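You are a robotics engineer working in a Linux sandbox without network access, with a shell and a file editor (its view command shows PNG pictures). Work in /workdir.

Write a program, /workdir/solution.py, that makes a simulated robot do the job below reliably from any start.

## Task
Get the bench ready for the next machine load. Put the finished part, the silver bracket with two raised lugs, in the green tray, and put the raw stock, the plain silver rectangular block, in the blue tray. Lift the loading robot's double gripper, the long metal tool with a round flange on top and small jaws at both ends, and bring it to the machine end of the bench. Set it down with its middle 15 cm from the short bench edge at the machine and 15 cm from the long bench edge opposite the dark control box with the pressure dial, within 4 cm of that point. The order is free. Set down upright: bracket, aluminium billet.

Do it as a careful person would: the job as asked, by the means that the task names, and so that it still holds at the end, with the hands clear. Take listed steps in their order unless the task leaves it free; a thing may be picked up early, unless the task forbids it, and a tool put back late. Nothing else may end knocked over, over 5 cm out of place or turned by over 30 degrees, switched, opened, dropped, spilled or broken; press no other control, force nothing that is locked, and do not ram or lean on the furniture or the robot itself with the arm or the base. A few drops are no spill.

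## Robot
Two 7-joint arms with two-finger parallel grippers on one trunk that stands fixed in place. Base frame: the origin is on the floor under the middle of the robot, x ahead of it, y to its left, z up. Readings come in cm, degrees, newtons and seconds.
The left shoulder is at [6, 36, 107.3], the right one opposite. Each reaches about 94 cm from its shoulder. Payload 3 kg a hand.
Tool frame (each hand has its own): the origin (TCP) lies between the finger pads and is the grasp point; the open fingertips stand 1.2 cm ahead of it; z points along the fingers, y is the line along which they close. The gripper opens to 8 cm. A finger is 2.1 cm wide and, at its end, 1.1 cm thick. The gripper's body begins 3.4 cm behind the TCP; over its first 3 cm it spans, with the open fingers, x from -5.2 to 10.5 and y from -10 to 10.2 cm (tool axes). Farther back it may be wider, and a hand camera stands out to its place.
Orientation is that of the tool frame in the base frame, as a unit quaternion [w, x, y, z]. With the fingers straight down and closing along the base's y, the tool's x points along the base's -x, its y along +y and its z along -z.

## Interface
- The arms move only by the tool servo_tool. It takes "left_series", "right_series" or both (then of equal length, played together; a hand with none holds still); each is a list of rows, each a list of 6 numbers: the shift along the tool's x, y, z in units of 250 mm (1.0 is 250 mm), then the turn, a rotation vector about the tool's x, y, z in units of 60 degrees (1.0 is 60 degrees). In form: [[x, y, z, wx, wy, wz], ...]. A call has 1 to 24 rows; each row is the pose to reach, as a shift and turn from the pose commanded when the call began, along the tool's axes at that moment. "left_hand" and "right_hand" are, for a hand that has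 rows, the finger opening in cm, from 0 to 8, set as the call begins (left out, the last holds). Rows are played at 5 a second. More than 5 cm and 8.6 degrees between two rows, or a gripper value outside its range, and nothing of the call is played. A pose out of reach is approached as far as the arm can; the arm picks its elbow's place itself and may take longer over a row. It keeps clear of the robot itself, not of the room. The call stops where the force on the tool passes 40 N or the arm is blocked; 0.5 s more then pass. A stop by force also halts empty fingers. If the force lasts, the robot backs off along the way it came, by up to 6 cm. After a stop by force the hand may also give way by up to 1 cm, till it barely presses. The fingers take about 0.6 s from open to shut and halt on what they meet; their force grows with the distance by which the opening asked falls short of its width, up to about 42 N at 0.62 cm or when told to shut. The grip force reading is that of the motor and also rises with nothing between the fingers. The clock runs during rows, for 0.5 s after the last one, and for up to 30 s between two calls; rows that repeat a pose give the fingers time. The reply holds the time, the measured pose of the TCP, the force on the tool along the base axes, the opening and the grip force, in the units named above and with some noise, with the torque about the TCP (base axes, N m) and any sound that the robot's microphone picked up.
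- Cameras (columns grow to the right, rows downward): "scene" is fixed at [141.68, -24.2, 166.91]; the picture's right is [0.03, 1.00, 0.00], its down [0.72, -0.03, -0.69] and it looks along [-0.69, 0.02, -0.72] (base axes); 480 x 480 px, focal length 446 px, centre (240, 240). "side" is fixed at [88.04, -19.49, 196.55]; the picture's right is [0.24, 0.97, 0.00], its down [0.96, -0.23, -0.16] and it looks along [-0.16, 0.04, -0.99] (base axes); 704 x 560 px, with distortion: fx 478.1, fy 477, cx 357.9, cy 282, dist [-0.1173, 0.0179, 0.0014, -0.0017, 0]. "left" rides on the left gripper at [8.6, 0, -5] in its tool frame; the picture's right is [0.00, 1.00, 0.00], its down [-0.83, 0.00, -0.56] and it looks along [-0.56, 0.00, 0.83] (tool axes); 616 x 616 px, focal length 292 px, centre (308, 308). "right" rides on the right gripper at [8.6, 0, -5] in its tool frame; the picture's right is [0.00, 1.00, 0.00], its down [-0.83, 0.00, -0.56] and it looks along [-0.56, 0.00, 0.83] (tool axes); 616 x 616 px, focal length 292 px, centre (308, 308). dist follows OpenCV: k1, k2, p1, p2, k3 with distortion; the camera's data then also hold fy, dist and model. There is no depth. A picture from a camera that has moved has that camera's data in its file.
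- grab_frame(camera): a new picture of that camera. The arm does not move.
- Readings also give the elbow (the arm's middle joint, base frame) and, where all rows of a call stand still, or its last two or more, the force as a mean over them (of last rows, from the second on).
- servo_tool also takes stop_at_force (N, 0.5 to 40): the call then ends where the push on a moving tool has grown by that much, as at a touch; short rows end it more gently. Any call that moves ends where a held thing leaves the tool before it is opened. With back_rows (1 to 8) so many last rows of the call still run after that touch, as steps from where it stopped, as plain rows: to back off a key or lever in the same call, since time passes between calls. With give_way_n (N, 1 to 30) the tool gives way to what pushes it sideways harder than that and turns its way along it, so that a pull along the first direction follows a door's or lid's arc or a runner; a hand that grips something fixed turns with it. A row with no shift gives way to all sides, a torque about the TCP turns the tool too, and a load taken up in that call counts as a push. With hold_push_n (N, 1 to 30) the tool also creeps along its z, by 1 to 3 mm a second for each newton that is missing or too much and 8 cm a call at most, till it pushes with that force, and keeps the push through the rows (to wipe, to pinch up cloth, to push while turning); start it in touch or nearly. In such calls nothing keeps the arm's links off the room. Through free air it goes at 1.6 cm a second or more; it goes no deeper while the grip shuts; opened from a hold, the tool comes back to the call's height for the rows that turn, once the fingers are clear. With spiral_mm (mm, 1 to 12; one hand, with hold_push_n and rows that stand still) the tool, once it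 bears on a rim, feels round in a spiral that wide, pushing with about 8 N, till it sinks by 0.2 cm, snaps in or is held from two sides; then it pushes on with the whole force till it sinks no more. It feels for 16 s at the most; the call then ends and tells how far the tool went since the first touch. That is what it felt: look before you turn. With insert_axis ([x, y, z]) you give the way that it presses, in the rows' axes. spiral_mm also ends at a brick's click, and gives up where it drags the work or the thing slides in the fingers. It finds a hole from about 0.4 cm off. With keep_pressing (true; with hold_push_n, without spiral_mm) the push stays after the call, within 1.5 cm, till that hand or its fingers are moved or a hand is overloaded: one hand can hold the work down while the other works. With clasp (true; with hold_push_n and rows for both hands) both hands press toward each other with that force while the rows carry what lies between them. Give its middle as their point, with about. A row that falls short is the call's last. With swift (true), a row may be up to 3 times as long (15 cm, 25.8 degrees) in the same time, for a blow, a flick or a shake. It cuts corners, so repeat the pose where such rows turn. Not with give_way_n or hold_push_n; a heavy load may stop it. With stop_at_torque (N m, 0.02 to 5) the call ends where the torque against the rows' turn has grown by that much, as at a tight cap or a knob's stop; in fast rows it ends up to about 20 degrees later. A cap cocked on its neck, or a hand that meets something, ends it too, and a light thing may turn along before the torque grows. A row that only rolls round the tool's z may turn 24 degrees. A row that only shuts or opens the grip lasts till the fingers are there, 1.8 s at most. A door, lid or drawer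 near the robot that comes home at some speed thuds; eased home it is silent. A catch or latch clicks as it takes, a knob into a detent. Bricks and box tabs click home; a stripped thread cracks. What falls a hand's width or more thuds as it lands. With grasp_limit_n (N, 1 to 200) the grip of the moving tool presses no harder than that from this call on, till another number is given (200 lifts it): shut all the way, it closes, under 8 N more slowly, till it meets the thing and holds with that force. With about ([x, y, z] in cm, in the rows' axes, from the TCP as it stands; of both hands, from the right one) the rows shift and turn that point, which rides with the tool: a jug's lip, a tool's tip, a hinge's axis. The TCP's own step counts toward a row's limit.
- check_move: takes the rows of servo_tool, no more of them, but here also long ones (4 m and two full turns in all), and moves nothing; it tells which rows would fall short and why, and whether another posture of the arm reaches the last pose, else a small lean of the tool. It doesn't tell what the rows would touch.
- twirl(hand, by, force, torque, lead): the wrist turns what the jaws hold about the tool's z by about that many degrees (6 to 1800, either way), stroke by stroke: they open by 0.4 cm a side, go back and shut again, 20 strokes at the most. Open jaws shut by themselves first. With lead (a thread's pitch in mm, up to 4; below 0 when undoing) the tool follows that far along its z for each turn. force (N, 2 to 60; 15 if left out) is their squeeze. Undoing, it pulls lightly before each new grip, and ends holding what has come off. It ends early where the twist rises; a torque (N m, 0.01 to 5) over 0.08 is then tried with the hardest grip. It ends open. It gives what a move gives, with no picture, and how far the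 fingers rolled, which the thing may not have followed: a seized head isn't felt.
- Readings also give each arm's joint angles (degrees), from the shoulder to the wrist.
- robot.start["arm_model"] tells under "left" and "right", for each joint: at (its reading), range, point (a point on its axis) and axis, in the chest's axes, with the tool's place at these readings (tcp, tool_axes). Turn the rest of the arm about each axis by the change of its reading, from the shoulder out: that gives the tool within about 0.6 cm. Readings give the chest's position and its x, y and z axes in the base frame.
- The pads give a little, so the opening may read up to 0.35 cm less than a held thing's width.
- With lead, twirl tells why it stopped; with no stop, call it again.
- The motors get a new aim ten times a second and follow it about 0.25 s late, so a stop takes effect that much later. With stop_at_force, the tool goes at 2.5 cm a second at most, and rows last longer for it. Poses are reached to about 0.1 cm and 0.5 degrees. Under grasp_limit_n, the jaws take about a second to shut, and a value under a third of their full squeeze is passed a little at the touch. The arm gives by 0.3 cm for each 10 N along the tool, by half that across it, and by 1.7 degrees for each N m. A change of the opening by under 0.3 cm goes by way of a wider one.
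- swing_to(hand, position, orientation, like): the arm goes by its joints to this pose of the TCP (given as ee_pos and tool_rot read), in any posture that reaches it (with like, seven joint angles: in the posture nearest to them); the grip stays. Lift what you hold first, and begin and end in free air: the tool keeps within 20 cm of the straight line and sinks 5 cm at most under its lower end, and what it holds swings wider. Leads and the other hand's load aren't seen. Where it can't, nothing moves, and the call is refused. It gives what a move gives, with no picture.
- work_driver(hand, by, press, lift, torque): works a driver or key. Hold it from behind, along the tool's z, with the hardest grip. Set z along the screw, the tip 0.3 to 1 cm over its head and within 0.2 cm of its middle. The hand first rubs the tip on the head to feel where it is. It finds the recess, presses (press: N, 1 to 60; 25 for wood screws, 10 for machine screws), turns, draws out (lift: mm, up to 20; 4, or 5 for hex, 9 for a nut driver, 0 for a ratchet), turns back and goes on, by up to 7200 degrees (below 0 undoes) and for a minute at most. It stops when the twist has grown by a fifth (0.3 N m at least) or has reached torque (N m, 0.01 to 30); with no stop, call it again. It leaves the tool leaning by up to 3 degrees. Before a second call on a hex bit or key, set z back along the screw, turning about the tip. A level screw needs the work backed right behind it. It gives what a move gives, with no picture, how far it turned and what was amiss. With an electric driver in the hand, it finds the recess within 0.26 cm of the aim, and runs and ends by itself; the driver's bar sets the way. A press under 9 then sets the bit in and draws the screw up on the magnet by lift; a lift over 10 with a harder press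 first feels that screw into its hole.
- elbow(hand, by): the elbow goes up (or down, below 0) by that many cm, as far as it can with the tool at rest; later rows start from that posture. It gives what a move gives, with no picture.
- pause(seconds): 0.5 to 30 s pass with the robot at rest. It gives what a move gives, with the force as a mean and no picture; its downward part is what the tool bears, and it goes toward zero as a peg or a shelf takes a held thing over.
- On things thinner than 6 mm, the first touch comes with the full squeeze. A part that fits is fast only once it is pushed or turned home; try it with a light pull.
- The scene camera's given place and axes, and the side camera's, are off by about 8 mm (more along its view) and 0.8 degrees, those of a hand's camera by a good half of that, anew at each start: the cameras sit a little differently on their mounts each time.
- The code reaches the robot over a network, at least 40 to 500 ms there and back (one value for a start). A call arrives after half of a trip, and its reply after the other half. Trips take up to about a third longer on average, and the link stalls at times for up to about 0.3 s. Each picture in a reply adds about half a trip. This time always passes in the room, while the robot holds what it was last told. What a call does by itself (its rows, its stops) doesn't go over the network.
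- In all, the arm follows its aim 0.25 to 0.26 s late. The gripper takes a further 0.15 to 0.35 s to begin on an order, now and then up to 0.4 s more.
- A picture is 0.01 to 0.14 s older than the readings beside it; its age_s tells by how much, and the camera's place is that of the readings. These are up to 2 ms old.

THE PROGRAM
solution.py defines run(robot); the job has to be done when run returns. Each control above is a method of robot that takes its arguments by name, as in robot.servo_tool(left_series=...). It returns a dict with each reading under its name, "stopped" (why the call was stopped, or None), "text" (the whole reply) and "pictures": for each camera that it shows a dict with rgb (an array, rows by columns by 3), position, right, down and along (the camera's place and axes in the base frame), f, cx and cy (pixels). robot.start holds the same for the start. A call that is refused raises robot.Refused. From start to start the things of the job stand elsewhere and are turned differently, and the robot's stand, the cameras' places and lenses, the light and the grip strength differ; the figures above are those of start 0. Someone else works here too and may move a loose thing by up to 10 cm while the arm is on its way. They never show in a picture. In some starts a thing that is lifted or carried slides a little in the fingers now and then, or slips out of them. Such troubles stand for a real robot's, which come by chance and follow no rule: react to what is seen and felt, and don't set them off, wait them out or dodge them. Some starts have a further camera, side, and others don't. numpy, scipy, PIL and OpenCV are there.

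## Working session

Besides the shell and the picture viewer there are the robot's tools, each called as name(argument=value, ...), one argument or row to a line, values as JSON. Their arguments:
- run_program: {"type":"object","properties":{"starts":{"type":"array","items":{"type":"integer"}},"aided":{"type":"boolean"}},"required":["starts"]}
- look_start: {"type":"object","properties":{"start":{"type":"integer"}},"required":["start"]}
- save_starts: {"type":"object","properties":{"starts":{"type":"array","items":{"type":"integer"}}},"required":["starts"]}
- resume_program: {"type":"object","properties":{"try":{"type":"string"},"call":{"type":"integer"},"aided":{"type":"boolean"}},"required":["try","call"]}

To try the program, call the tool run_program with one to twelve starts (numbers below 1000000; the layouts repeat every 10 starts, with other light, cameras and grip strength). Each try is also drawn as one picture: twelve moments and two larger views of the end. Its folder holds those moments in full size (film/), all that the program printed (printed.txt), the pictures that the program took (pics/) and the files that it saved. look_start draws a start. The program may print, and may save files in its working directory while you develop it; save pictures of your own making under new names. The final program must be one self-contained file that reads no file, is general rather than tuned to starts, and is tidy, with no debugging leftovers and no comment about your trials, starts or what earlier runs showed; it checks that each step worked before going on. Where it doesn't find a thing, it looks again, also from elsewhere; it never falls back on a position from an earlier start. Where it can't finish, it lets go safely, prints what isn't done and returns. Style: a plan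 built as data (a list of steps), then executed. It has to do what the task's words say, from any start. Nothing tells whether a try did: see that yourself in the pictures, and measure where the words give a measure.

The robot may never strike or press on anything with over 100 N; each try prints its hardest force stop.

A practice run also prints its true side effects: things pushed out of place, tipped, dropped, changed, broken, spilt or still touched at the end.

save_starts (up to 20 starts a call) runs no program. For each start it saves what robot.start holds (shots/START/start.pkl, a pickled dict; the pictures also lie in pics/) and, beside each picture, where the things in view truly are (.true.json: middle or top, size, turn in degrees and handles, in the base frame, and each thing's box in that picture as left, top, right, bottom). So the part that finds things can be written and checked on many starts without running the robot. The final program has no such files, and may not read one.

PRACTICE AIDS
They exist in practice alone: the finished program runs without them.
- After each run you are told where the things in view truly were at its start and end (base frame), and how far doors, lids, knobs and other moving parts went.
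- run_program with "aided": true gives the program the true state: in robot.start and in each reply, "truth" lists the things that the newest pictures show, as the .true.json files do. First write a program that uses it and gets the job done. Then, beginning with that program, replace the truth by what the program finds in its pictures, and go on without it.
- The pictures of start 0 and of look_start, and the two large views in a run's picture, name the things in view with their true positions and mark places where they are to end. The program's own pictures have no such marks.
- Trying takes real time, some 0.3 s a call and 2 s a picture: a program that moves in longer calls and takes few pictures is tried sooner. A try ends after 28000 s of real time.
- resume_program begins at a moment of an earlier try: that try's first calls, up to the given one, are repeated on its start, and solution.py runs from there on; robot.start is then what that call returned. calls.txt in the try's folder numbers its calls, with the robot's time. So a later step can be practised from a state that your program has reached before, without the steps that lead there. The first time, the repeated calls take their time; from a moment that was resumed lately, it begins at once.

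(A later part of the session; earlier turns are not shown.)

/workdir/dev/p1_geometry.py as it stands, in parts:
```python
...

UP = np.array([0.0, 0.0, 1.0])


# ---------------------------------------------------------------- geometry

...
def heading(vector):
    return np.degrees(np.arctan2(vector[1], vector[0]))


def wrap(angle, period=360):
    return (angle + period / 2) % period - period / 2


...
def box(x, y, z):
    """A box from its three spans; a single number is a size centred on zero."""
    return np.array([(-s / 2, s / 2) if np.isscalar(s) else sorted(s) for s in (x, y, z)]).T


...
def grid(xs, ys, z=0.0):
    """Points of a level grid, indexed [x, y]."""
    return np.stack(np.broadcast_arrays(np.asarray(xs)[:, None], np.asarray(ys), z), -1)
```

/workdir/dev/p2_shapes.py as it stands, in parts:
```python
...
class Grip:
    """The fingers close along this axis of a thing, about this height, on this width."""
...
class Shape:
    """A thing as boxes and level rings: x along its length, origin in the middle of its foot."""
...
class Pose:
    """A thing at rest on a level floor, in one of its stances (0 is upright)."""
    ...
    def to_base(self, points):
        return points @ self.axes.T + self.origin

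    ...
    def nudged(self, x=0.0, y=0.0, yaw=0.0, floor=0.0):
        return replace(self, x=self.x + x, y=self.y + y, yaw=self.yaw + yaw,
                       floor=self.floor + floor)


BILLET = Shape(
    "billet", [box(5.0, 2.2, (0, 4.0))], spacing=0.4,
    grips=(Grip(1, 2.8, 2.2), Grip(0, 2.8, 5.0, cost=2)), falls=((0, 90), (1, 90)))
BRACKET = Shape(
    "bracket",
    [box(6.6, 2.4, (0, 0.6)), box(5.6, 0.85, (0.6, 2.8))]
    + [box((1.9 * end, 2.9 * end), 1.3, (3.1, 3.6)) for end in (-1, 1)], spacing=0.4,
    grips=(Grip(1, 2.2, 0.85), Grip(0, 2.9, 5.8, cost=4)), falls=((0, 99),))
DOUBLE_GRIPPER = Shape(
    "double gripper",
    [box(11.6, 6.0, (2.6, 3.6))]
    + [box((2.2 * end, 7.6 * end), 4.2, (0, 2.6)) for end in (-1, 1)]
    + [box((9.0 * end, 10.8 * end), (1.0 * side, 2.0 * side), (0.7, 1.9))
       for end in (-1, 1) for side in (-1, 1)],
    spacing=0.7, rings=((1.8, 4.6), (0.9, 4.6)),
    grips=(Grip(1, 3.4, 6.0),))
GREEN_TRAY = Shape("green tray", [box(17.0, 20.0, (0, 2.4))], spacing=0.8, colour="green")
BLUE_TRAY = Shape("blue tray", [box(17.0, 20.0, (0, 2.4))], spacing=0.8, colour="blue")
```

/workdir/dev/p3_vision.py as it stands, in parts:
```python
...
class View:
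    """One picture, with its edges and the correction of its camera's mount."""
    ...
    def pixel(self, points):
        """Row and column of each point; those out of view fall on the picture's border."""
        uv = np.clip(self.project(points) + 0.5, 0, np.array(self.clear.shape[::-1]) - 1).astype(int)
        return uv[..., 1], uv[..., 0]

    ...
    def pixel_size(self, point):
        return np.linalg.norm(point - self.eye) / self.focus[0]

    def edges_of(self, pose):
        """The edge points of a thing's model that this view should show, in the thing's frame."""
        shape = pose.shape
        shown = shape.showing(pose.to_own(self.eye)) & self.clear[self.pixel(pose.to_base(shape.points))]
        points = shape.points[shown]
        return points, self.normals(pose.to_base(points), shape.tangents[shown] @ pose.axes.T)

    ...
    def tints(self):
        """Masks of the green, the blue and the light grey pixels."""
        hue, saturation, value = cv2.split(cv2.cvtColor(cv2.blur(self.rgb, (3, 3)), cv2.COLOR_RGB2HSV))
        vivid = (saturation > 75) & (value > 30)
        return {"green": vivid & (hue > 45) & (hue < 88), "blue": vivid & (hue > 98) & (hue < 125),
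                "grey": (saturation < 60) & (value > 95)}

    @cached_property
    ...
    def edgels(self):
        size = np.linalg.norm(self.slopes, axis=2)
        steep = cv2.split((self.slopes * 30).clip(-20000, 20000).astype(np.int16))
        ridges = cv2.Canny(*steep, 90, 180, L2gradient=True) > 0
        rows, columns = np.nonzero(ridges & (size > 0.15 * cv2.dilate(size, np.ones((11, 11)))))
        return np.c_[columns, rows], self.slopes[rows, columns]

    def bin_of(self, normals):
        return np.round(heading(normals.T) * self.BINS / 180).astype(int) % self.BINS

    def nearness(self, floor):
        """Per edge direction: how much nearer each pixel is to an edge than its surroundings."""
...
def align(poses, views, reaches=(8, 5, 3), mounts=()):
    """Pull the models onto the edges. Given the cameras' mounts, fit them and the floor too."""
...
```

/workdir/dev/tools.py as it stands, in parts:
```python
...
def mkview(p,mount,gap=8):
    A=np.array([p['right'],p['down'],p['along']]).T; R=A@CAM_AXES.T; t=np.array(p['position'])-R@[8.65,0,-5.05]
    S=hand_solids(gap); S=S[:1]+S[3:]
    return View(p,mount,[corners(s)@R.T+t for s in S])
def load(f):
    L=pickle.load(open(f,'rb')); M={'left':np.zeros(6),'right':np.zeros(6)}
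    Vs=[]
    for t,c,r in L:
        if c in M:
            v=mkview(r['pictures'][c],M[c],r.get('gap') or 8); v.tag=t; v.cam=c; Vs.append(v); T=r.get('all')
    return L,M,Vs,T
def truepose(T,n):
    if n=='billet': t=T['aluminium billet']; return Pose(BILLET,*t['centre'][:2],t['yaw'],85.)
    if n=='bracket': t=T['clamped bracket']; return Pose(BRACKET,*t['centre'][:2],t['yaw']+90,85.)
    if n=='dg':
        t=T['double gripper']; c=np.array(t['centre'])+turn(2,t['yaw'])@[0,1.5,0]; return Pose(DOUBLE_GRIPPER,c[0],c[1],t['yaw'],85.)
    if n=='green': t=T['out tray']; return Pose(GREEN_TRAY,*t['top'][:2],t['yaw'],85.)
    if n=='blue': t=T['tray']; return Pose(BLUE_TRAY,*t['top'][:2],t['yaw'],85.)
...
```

```bash
cd /workdir; python3 - <<'E'
s=open('dev/p2_shapes.py').read()
a=s.index('BILLET = Shape(')
s=s[:a]+'''BILLET = Shape(
    "billet", [box(5.0, 2.2, (0, 4.0))], spacing=0.4,
    grips=(Grip(1, 2.8, 2.2), Grip(0, 2.8, 5.0, cost=2)), falls=((0, 90), (1, 90)))
BRACKET = Shape(
    "bracket",
    [box(6.6, 2.4, (0, 0.6)), box(5.6, 0.8, (0.6, 2.95))]
    + [box((1.9 * end, 2.9 * end), 1.4, (3.2, 3.6)) for end in (-1, 1)], spacing=0.4,
    grips=(Grip(1, 2.2, 0.8), Grip(0, 2.9, 5.8, cost=4)), falls=((0, 99.5),))
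HOSES = box(13.0, (-6.0, -3.1), (0, 2.6))
DOUBLE_GRIPPER = Shape(
    "double gripper",
    [box(11.5, 6.2, (2.6, 3.5))]
    + [box((2.4 * end, 7.8 * end), 4.2, (0, 2.6)) for end in (-1, 1)]
    + [box((9.1 * end, 11.0 * end), (0.95 * side, 1.8 * side), (0.7, 1.9))
       for end in (-1, 1) for side in (-1, 1)],
    spacing=0.7, rings=((2.0, 4.6), (1.05, 4.6)), extras=[HOSES, box(4, 4, (3.5, 4.6))],
    grips=(Grip(1, 3.4, 6.2),))
TRAY = box(16.4, 19.4, (0, 2.35))
TRAY_FLOOR = 0.4
GREEN_TRAY = Shape("green tray", [TRAY], spacing=0.8, colour="green")
BLUE_TRAY = Shape("blue tray", [TRAY], spacing=0.8, colour="blue")


'''
open('dev/p2_shapes.py','w').write(s)
s=open('dev/p3_vision.py').read()
s+='''def tint_map(views, tint, points):
    """The share of the views in which each point has this tint, and how many views show it."""
    looks = [(view.tints[tint][at] & view.clear[at], view.clear[at])
             for view in views for at in [view.pixel(points)]]
    tinted, seen = np.sum(looks, 0, dtype=np.float32)
    return tinted / np.maximum(seen, 1), seen


def bench_height(views):
    """Roughly the bench's height: the level at which the views agree on the coloured things."""
    def accord(height):
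        points = grid(*(np.arange(*span) for span in REACHABLE), height)
        votes = [np.prod(tint_map(views, tint, points), 0) for tint in ("green", "blue")]
        return sum((v * (v - 1)).sum() for v in votes) / (sum(v.sum() for v in votes) + 1)
    return max(np.arange(65.0, 105.0), key=accord) - 1.0


def find_tray(shape, views, floor):
    """The tray-sized patch of the tray's colour with none of that colour around it."""
    cell = 0.5
    points = grid(*(np.arange(*span, cell) for span in REACHABLE), floor + 1.2)
    tinted, seen = tint_map(views, shape.colour, points)
    evidence = (2 * tinted - 1) * (seen > 0)
    offsets = grid(*[np.arange(-16, 16.1, cell)] * 2)
    candidates = []
    for yaw in range(0, 180, 6):
        beyond = (abs(offsets @ turn(2, yaw)) - TRAY[1])[..., :2].max(-1)
        inside, around = beyond < 0, (beyond > 1) & (beyond < 3.5)
        score = (cv2.filter2D(evidence, -1, inside / inside.sum(), borderType=cv2.BORDER_CONSTANT)
                 - cv2.filter2D(tinted, -1, 2 * around / around.sum()))
        x, y, _ = points.reshape(-1, 3)[score.argmax()]
        candidates.append(Pose(shape, x, y, yaw, floor, score=score.max()))
    best = max(candidates, key=lambda pose: pose.score)
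    return best if best.score > 0.4 else None


def find_corner(views, floor, inside):
    """Axes and corner of the bench at the machine end, found outward from a point on the bench."""
    def border(start, along, span, outward):
        steps = np.arange(0, 70, 0.25)
        points = start + steps[:, None, None] * outward + np.arange(*span)[:, None] * along
        support, seen, shares = np.zeros((3,) + points.shape[:2])
        for view in views:
            at = view.pixel(points)
            bins = view.bin_of(view.normals(points, along))
            support += view.nearness(floor)[(bins, *at)]
            seen += view.clear[at]
        line = support.sum(1) / (seen.sum(1) + 0.5 * points.shape[1])
        bare = tint_map(views, "grey", points)[0].mean(1)
        scores = [line[k] * bare[k - 16:k - 2].mean() - 0.5 * line[max(k - 40, 0):k - 4].max()
                  for k in range(16, len(steps))]
        return max(scores), start + steps[16 + np.argmax(scores)] * outward

    start = np.array([*inside, floor])
    trials = [(*border(start, axes[:, 1], (-10, 60), -axes[:, 0]), axes)
              for axes in (turn(2, yaw) for yaw in np.arange(-12, 12.1, 0.5))]
    long_score, on_edge, axes = max(trials, key=lambda trial: trial[0])
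    short_score, corner = border(on_edge, axes[:, 0], (1, 40), -axes[:, 1])
    return (axes, corner) if min(long_score, short_score) > 0.2 else None


def search(shape, views, tiles, stances):
    """Candidate poses of a metal thing, best first; tiles are (x, y, floor) squares to try."""
    shifts = grid(*[np.arange(-TILE / 2, TILE / 2, 0.4) + 0.2] * 2).reshape(-1, 3)
    yaw_step = 6 if shape is DOUBLE_GRIPPER else 12
    candidates = []
    for (x, y, floor), stance in itertools.product(tiles, stances):
        nearest = sorted((view for view in views if view.clear[view.pixel(np.array([x, y, floor]))]),
                         key=lambda view: view.pixel_size(np.array([x, y, floor])))[:3]
        period = 180 if stance == 0 or shape is BILLET else 360
        for yaw in range(0, period, yaw_step):
            pose = Pose(shape, x, y, yaw, floor, stance)
            total, count = np.zeros(len(shifts)), 0.2 * len(shape.points)
            for view in nearest:
                points, normals = view.edges_of(pose)
                at = view.pixel(pose.to_base(points) + shifts[:, None])
                total += view.nearness(floor)[(view.bin_of(normals), *at)].sum(1, dtype=float)
                count += len(points)
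            candidates.append(replace(pose.nudged(*shifts[total.argmax(), :2]), score=total.max() / count))
    distinct = []
    for pose in sorted(candidates, key=lambda pose: -pose.score):
        if len(distinct) < 8 and not any(alike(pose, other, 1.5, 20) for other in distinct):
            distinct.append(pose)
    return distinct


def alike(a, b, distance, angle):
    return (a.stance == b.stance and np.linalg.norm(a.xy - b.xy) < distance
            and abs(wrap(a.yaw - b.yaw, 180)) < angle)


def busy_tiles(views, floor):
    """Tiles of the bench where most views show something light and grey with sharp edges."""
    cell = 1.0
    points = grid(*(np.arange(*span, cell) for span in REACHABLE), floor + 2)
    busy, seen = tint_map(views, "edgy", points)
    marks = points[(busy > 0.65) & (seen >= min(2, len(views)))][:, :2]
    tiles, counts = np.unique(np.round(marks / TILE) * TILE, axis=0, return_counts=True)
    return tiles[counts >= 2]


'''
s=s.replace('''        return {"green": vivid & (hue > 45) & (hue < 88), "blue": vivid & (hue > 98) & (hue < 125),
                "grey": (saturation < 60) & (value > 95)}
''','''        grey = (saturation < 60) & (value > 95)
        edges = np.zeros(grey.shape, np.uint8)
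        edges[tuple(self.edgels[0].T[::-1])] = 255
        edgy = (cv2.blur(edges, (21, 21)) > 10) & (cv2.blur(grey * np.uint8(255), (21, 21)) > 100)
        return {"green": vivid & (hue > 45) & (hue < 88), "blue": vivid & (hue > 98) & (hue < 125),
                "grey": grey, "edgy": edgy}
''')
open('dev/p3_vision.py','w').write(s)
s=open('dev/p1_geometry.py').read()
s=s.replace("UP = np.array([0.0, 0.0, 1.0])\n","UP = np.array([0.0, 0.0, 1.0])\nREACHABLE = ((30.0, 115.0), (-90.0, 75.0))\nTILE = 6.0\n")
open('dev/p1_geometry.py','w').write(s)
E
cat > dev/t3.py <<'E'
from tools import *
import time
def err(q,p): return np.r_[q.xy-p.xy,wrap(q.yaw-p.yaw,180),q.score].round(2).tolist()
for s in map(int,sys.argv[1:]):
    L,M,Vs,T=load(f'runs/005_start{s}/log.pkl'); t0=time.time()
    st=L[-1][2]['pictures']
    z=bench_height([mkview(st[c],M[c]) for c in M]+[View(st['scene'],np.zeros(6))])
    S=[v for v in Vs if v.tag=='survey']
    z2=bench_height(S)
    trays=[find_tray(sh,S,z2) for sh in (GREEN_TRAY,BLUE_TRAY)]
    print(s,'z',z,z2,[err(q,truepose(T,n)) for q,n in zip(trays,('green','blue'))],round(time.time()-t0,1))
    trays=align(trays,S,(16,12,8,5,3),list(M.values())); z=trays[0].floor
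    mt=pickle.load(open(f'dev/mount{s}.pkl','rb'))
    print('   cal',round(z,2),[err(q,truepose(T,n)) for q,n in zip(trays,('green','blue'))],(np.r_[M['left'],M['right']]-mt).round(1),round(time.time()-t0,1))
    c=find_corner(S,z,trays[1].xy+[0,10]); b=T['loading bench top']['top']
    print('   corner',c and ((c[1][:2]-[b[0]-36,b[1]-71]).round(2),heading(c[0][:,0])),round(time.time()-t0,1))
    tiles=busy_tiles(S,z); tiles=[(x,y,z) for x,y in tiles if b[0]-38<x<100 and y>b[1]-71 and y<b[1]+71]
    for n,sh in (('dg',DOUBLE_GRIPPER),('billet',BILLET),('bracket',BRACKET)):
        C=search(sh,S,tiles,[0]); p=truepose(T,n)
        R=[align([c],S,(4,3))[0] for c in C]
        print('   ',n,len(tiles),err(max(R,key=lambda r:r.score),p),' '.join(f"{'*' if alike(r,p,1,10) else ''}{c.score:.2f}/{r.score:.2f}" for c,r in zip(C,R)),round(time.time()-t0,1),flush=True)
E
(python3 dev/t3.py 20 21 22 23 24 > a.txt 2>&1 & python3 dev/t3.py 25 26 27 28 29 > b.txt 2>&1; wait); cat a.txt b.txt
```

```text
20 z 84.0 85.0 [[-0.2, -0.1, -3.0, 0.81], [0.1, -0.2, 2.0, 0.67]] 5.5
   cal 84.74 [[0.14, 0.02, -0.54, 0.9], [-0.01, -0.04, -0.56, 0.9]] [ 0.3 -0.   0.3  0.  -0.2  0.1  0.1 -0.1  0.2  0.1 -0.1  0.1] 6.4
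Traceback (most recent call last):
  File "/workdir/dev/t3.py", line 15, in <module>
    c=find_corner(S,z,trays[1].xy+[0,10]); b=T['loading bench top']['top']
  File "<string>", line 394, in find_corner
  File "<string>", line 385, in border
IndexError: shape mismatch: indexing arrays could not be broadcast together with shapes (70,280) (280,70) (280,70) 
25 z 85.0 85.0 [[0.5, 0.0, 0.0, 0.83], [0.7, -0.2, 3.0, 0.74]] 6.5
   cal 84.9 [[0.1, -0.04, -0.0, 0.84], [0.11, -0.13, -0.38, 0.83]] [ 0.4 -0.1  0.3 -0.2 -0.3  0.1 -0.2 -0.   0.  -0.   0.2  0. ] 7.5
Traceback (most recent call last):
  File "/workdir/dev/t3.py", line 15, in <module>
    c=find_corner(S,z,trays[1].xy+[0,10]); b=T['loading bench top']['top']
  File "<string>", line 394, in find_corner
  File "<string>", line 385, in border
IndexError: shape mismatch: indexing arrays could not be broadcast together with shapes (70,280) (280,70) (280,70) 
```

```bash
cd /workdir; python3 - <<'E'
s=open('dev/p3_vision.py').read()
s=s.replace("np.round(heading(normals.T) * self.BINS / 180)","np.round(heading(np.moveaxis(normals, -1, 0)) * self.BINS / 180)")
s=s.replace("support, seen, shares = np.zeros((3,) + points.shape[:2])","support, seen = np.zeros((2,) + points.shape[:2])")
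open('dev/p3_vision.py','w').write(s)
E
export OMP_NUM_THREADS=1 OPENBLAS_NUM_THREADS=1; (python3 dev/t3.py 20 21 22 23 24 > a.txt 2>&1 & python3 dev/t3.py 25 26 27 28 29 > b.txt 2>&1; wait); cat a.txt b.txt
```

```text
20 z 84.0 85.0 [[-0.2, -0.1, -3.0, 0.81], [0.1, -0.2, 2.0, 0.67]] 5.3
   cal 84.74 [[0.14, 0.02, -0.54, 0.9], [-0.01, -0.04, -0.56, 0.9]] [ 0.3 -0.   0.3  0.  -0.2  0.1  0.1 -0.1  0.2  0.1 -0.1  0.1] 5.8
   corner (array([0.14, 0.41]), np.float64(0.0)) 11.8
    dg 106 [0.03, 0.03, -0.21, 0.66] *0.24/0.66 0.12/0.23 0.12/0.30 0.11/0.29 0.10/0.20 0.10/0.16 0.10/0.18 0.09/0.15 57.0
    billet 106 [0.15, 0.04, -0.35, 0.54] *0.36/0.54 0.21/0.31 0.20/0.28 0.19/0.36 0.19/0.23 0.18/0.44 0.18/0.21 0.18/0.32 68.4
    bracket 106 [0.2, 0.08, -0.4, 0.71] 0.22/0.27 *0.22/0.71 0.20/0.43 0.20/0.22 0.19/0.31 0.19/0.31 0.16/0.30 0.15/0.28 87.0
21 z 85.0 86.0 [[-0.5, 0.5, 0.0, 0.83], [0.3, 0.2, -3.0, 0.76]] 6.8
   cal 84.36 [[0.29, -0.0, -0.6, 0.8], [-0.08, -0.16, -0.95, 0.84]] [ 0.5 -0.4  0.6 -0.2 -0.4  0.3  0.3 -0.4  0.4 -0.2 -0.4  0.3] 7.4
   corner (array([-0.13,  0.39]), np.float64(0.0)) 15.7
    dg 96 [0.02, 0.21, -0.17, 0.63] *0.21/0.63 0.11/0.14 0.10/0.17 0.10/0.19 0.10/0.22 0.10/0.17 0.09/0.24 0.09/0.18 67.4
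    billet 96 [0.21, 0.32, -0.52, 0.48] *0.33/0.48 0.24/0.37 0.21/0.39 0.20/0.34 0.19/0.37 0.18/0.23 0.18/0.32 0.18/0.38 76.2
    bracket 96 [0.28, 0.22, 1.51, 0.6] 0.23/0.37 0.21/0.38 *0.21/0.60 0.20/0.39 0.20/0.35 0.19/0.29 0.19/0.25 0.18/0.30 88.9
22 z 86.0 86.0 [[0.1, 0.1, 0.0, 0.71], [0.1, 0.3, -3.0, 0.74]] 5.6
   cal 84.73 [[0.11, -0.02, -0.21, 0.86], [-0.1, -0.09, -0.8, 0.84]] [ 0.6  0.2 -0.   0.3 -0.4  0.3  0.1 -0.   0.1  0.1 -0.1  0.3] 6.2
   corner (array([0.05, 0.36]), np.float64(0.0)) 13.5
    dg 99 [-0.11, 0.09, 0.18, 0.74] *0.24/0.74 0.12/0.22 0.11/0.16 0.11/0.32 0.10/0.22 0.10/0.15 0.10/0.21 0.09/0.15 63.0
    billet 99 [0.1, 0.17, -0.38, 0.64] *0.32/0.64 0.21/0.33 0.21/0.33 0.20/0.28 0.20/0.29 0.19/0.38 0.19/0.36 0.19/0.36 72.0
    bracket 99 [0.14, 0.06, -1.16, 0.58] *0.22/0.58 0.20/0.26 0.18/0.29 0.18/0.30 0.18/0.31 0.18/0.32 0.16/0.29 0.16/0.38 88.2
23 z 85.0 85.0 [[0.5, -0.5, 0.0, 0.77], [-0.7, 0.1, -1.0, 0.84]] 6.6
   cal 84.71 [[0.35, -0.03, -0.4, 0.79], [0.21, -0.15, 0.09, 0.81]] [ 1.1 -0.2  0.2 -0.  -0.6  0.3 -0.1 -0.   0.1  0.1 -0.   0.3] 7.1
   corner (array([-0.19,  0.35]), np.float64(-0.5)) 13.9
    dg 88 [0.14, -0.02, 0.61, 0.57] *0.23/0.57 0.11/0.21 0.11/0.17 0.10/0.12 0.10/0.15 0.09/0.13 0.09/0.14 0.09/0.16 47.0
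    billet 88 [0.23, 0.07, 0.69, 0.53] *0.27/0.53 0.21/0.35 0.19/0.26 0.18/0.20 0.17/0.29 0.17/0.29 0.17/0.17 0.16/0.27 54.7
    bracket 88 [0.21, 0.06, 0.28, 0.49] 0.18/0.26 0.18/0.32 0.18/0.26 0.17/0.14 0.15/0.24 *0.15/0.49 0.15/0.32 0.15/0.24 66.4
24 z 85.0 85.0 [[0.2, -0.1, 1.0, 0.82], [0.3, -0.1, -1.0, 0.71]] 4.8
   cal 85.03 [[-0.13, -0.01, -0.57, 0.9], [-0.22, -0.01, 0.34, 0.88]] [ 1.3 -0.2  0.4 -0.4 -0.9  0.5  0.1  0.  -0.1  0.  -0.   0. ] 5.2
   corner (array([-0.02,  0.34]), np.float64(0.0)) 11.0
    dg 100 [-0.15, 0.05, -0.71, 0.64] *0.13/0.64 0.13/0.29 0.12/0.26 0.11/0.28 0.11/0.14 0.10/0.24 0.10/0.22 0.10/0.21 46.1
    billet 100 [-0.07, 0.01, -0.58, 0.6] *0.26/0.60 0.23/0.39 0.21/0.35 0.21/0.33 0.21/0.32 0.21/0.43 0.20/0.33 0.20/0.33 54.6
    bracket 100 [20.24, 46.6, -13.51, 0.39] 0.22/0.35 0.22/0.25 0.20/0.39 0.18/0.34 0.18/0.23 0.18/0.36 0.17/0.26 0.17/0.29 70.3
25 z 85.0 85.0 [[0.5, 0.0, 0.0, 0.83], [0.7, -0.2, 3.0, 0.74]] 5.9
   cal 84.9 [[0.1, -0.04, -0.0, 0.84], [0.11, -0.13, -0.38, 0.83]] [ 0.4 -0.1  0.3 -0.2 -0.3  0.1 -0.2 -0.   0.  -0.   0.2  0. ] 6.6
   corner (array([-0.47,  0.43]), np.float64(-0.5)) 13.4
    dg 109 [-0.06, -0.2, 0.37, 0.68] *0.22/0.68 0.15/0.23 0.12/0.19 0.11/0.18 0.11/0.25 0.11/0.21 0.11/0.21 0.10/0.21 60.9
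    billet 109 [-0.01, -0.05, -0.58, 0.6] 0.26/0.37 0.22/0.29 0.22/0.41 0.21/0.28 0.21/0.18 0.21/0.20 *0.20/0.60 0.19/0.30 73.2
    bracket 109 [0.25, 0.02, -0.11, 0.59] *0.24/0.59 0.24/0.35 0.23/0.43 0.21/0.31 0.21/0.36 0.20/0.33 0.19/0.34 0.19/0.38 95.5
26 z 84.0 85.0 [[0.8, 0.4, 1.0, 0.67], [0.3, -0.3, 1.0, 0.71]] 6.0
   cal 85.02 [[0.26, 0.14, 0.24, 0.77], [0.04, 0.01, -0.35, 0.79]] [ 1.3 -0.1  0.3 -0.3 -0.8  0.3  0.2 -0.  -0.1 -0.1 -0.2 -0.1] 6.7
   corner (array([-0.01,  0.31]), np.float64(0.0)) 13.7
    dg 94 [-0.08, 0.14, 1.04, 0.54] 0.15/0.19 *0.13/0.54 0.13/0.20 0.13/0.28 0.13/0.19 0.12/0.22 0.12/0.22 0.11/0.20 58.9
    billet 94 [31.69, 26.61, 67.82, 0.45] 0.26/0.32 *0.26/0.34 0.24/0.30 0.21/0.28 0.20/0.45 0.20/0.42 0.19/0.40 0.19/0.32 68.1
    bracket 94 [34.39, 20.36, -34.22, 0.39] 0.29/0.39 0.22/0.36 0.20/0.37 0.19/0.25 0.18/0.28 0.18/0.39 0.18/0.23 0.17/0.31 82.3
27 z 86.0 86.0 [[0.5, 0.0, 0.0, 0.89], [0.5, -0.1, 0.0, 0.65]] 5.6
   cal 84.78 [[0.23, -0.11, -0.31, 0.82], [0.27, -0.18, 0.12, 0.71]] [ 1.2 -0.3  0.3 -0.2 -0.9  0.3  0.   0.   0.3  0.1 -0.1  0.3] 6.2
   corner (array([0.66, 0.  ]), np.float64(0.5)) 13.0
    dg 81 [0.17, -0.09, 0.09, 0.62] *0.22/0.62 0.10/0.15 0.09/0.27 0.09/0.18 0.08/0.28 0.08/0.21 0.08/0.27 0.08/0.29 53.6
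    billet 81 [-19.24, -66.65, -84.88, 0.45] *0.27/0.41 0.20/0.23 0.20/0.45 0.18/0.22 0.18/0.22 0.17/0.36 0.16/0.32 0.16/0.26 62.1
    bracket 81 [44.93, 29.12, -75.63, 0.4] 0.15/0.16 0.15/0.28 0.15/0.34 0.14/0.36 0.14/0.33 0.13/0.26 0.13/0.19 0.13/0.40 73.9
28 z 85.0 85.0 [[0.4, -0.5, -1.0, 0.85], [-14.6, 85.9, 80.0, 0.6]] 5.3
   cal 84.81 [[0.08, -0.02, 0.02, 0.91], [-14.94, 84.65, 82.57, 0.41]] [ 0.8 -0.5  0.5 -0.6 -0.7  0.2  0.1 -0.2 -0.  -0.2 -0.1  0.2] 5.7
   corner None 13.9
    dg 90 [-0.13, 0.29, -0.64, 0.48] *0.23/0.48 0.15/0.22 0.12/0.10 0.11/0.21 0.11/0.16 0.09/0.16 0.09/0.18 0.09/0.16 52.1
    billet 90 [0.45, 0.16, -0.79, 0.47] 0.32/0.40 *0.28/0.47 0.27/0.40 0.23/0.28 0.22/0.41 0.22/0.26 0.21/0.36 0.20/0.36 60.2
    bracket 90 [31.03, 16.3, 87.37, 0.43] 0.25/0.40 0.25/0.40 0.24/0.25 0.24/0.43 0.22/0.34 0.22/0.33 0.21/0.25 0.17/0.25 72.8
29 z 86.0 86.0 [[0.0, -0.5, 0.0, 0.89], [-0.8, 0.2, -4.0, 0.76]] 4.5
   cal 84.36 [[0.2, -0.04, -0.63, 0.79], [-0.16, -0.35, -0.94, 0.9]] [ 0.6 -0.4  0.6 -0.1 -0.5  0.3  0.2 -0.3  0.5 -0.1 -0.3  0.4] 4.8
   corner (array([-0.37,  0.37]), np.float64(-0.5)) 10.3
    dg 84 [-0.04, 0.06, 0.12, 0.72] *0.31/0.72 0.16/0.22 0.12/0.15 0.11/0.19 0.11/0.22 0.09/0.19 0.09/0.18 0.09/0.27 42.4
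    billet 84 [0.09, 0.04, 0.38, 0.63] *0.25/0.63 0.23/0.34 0.22/0.30 0.21/0.30 0.20/0.26 0.19/0.38 0.19/0.35 0.19/0.23 49.4
    bracket 84 [29.95, 22.34, 88.59, 0.41] 0.23/0.37 0.23/0.40 0.22/0.41 0.21/0.22 0.20/0.35 0.20/0.37 0.17/0.29 0.16/0.23 60.6
```

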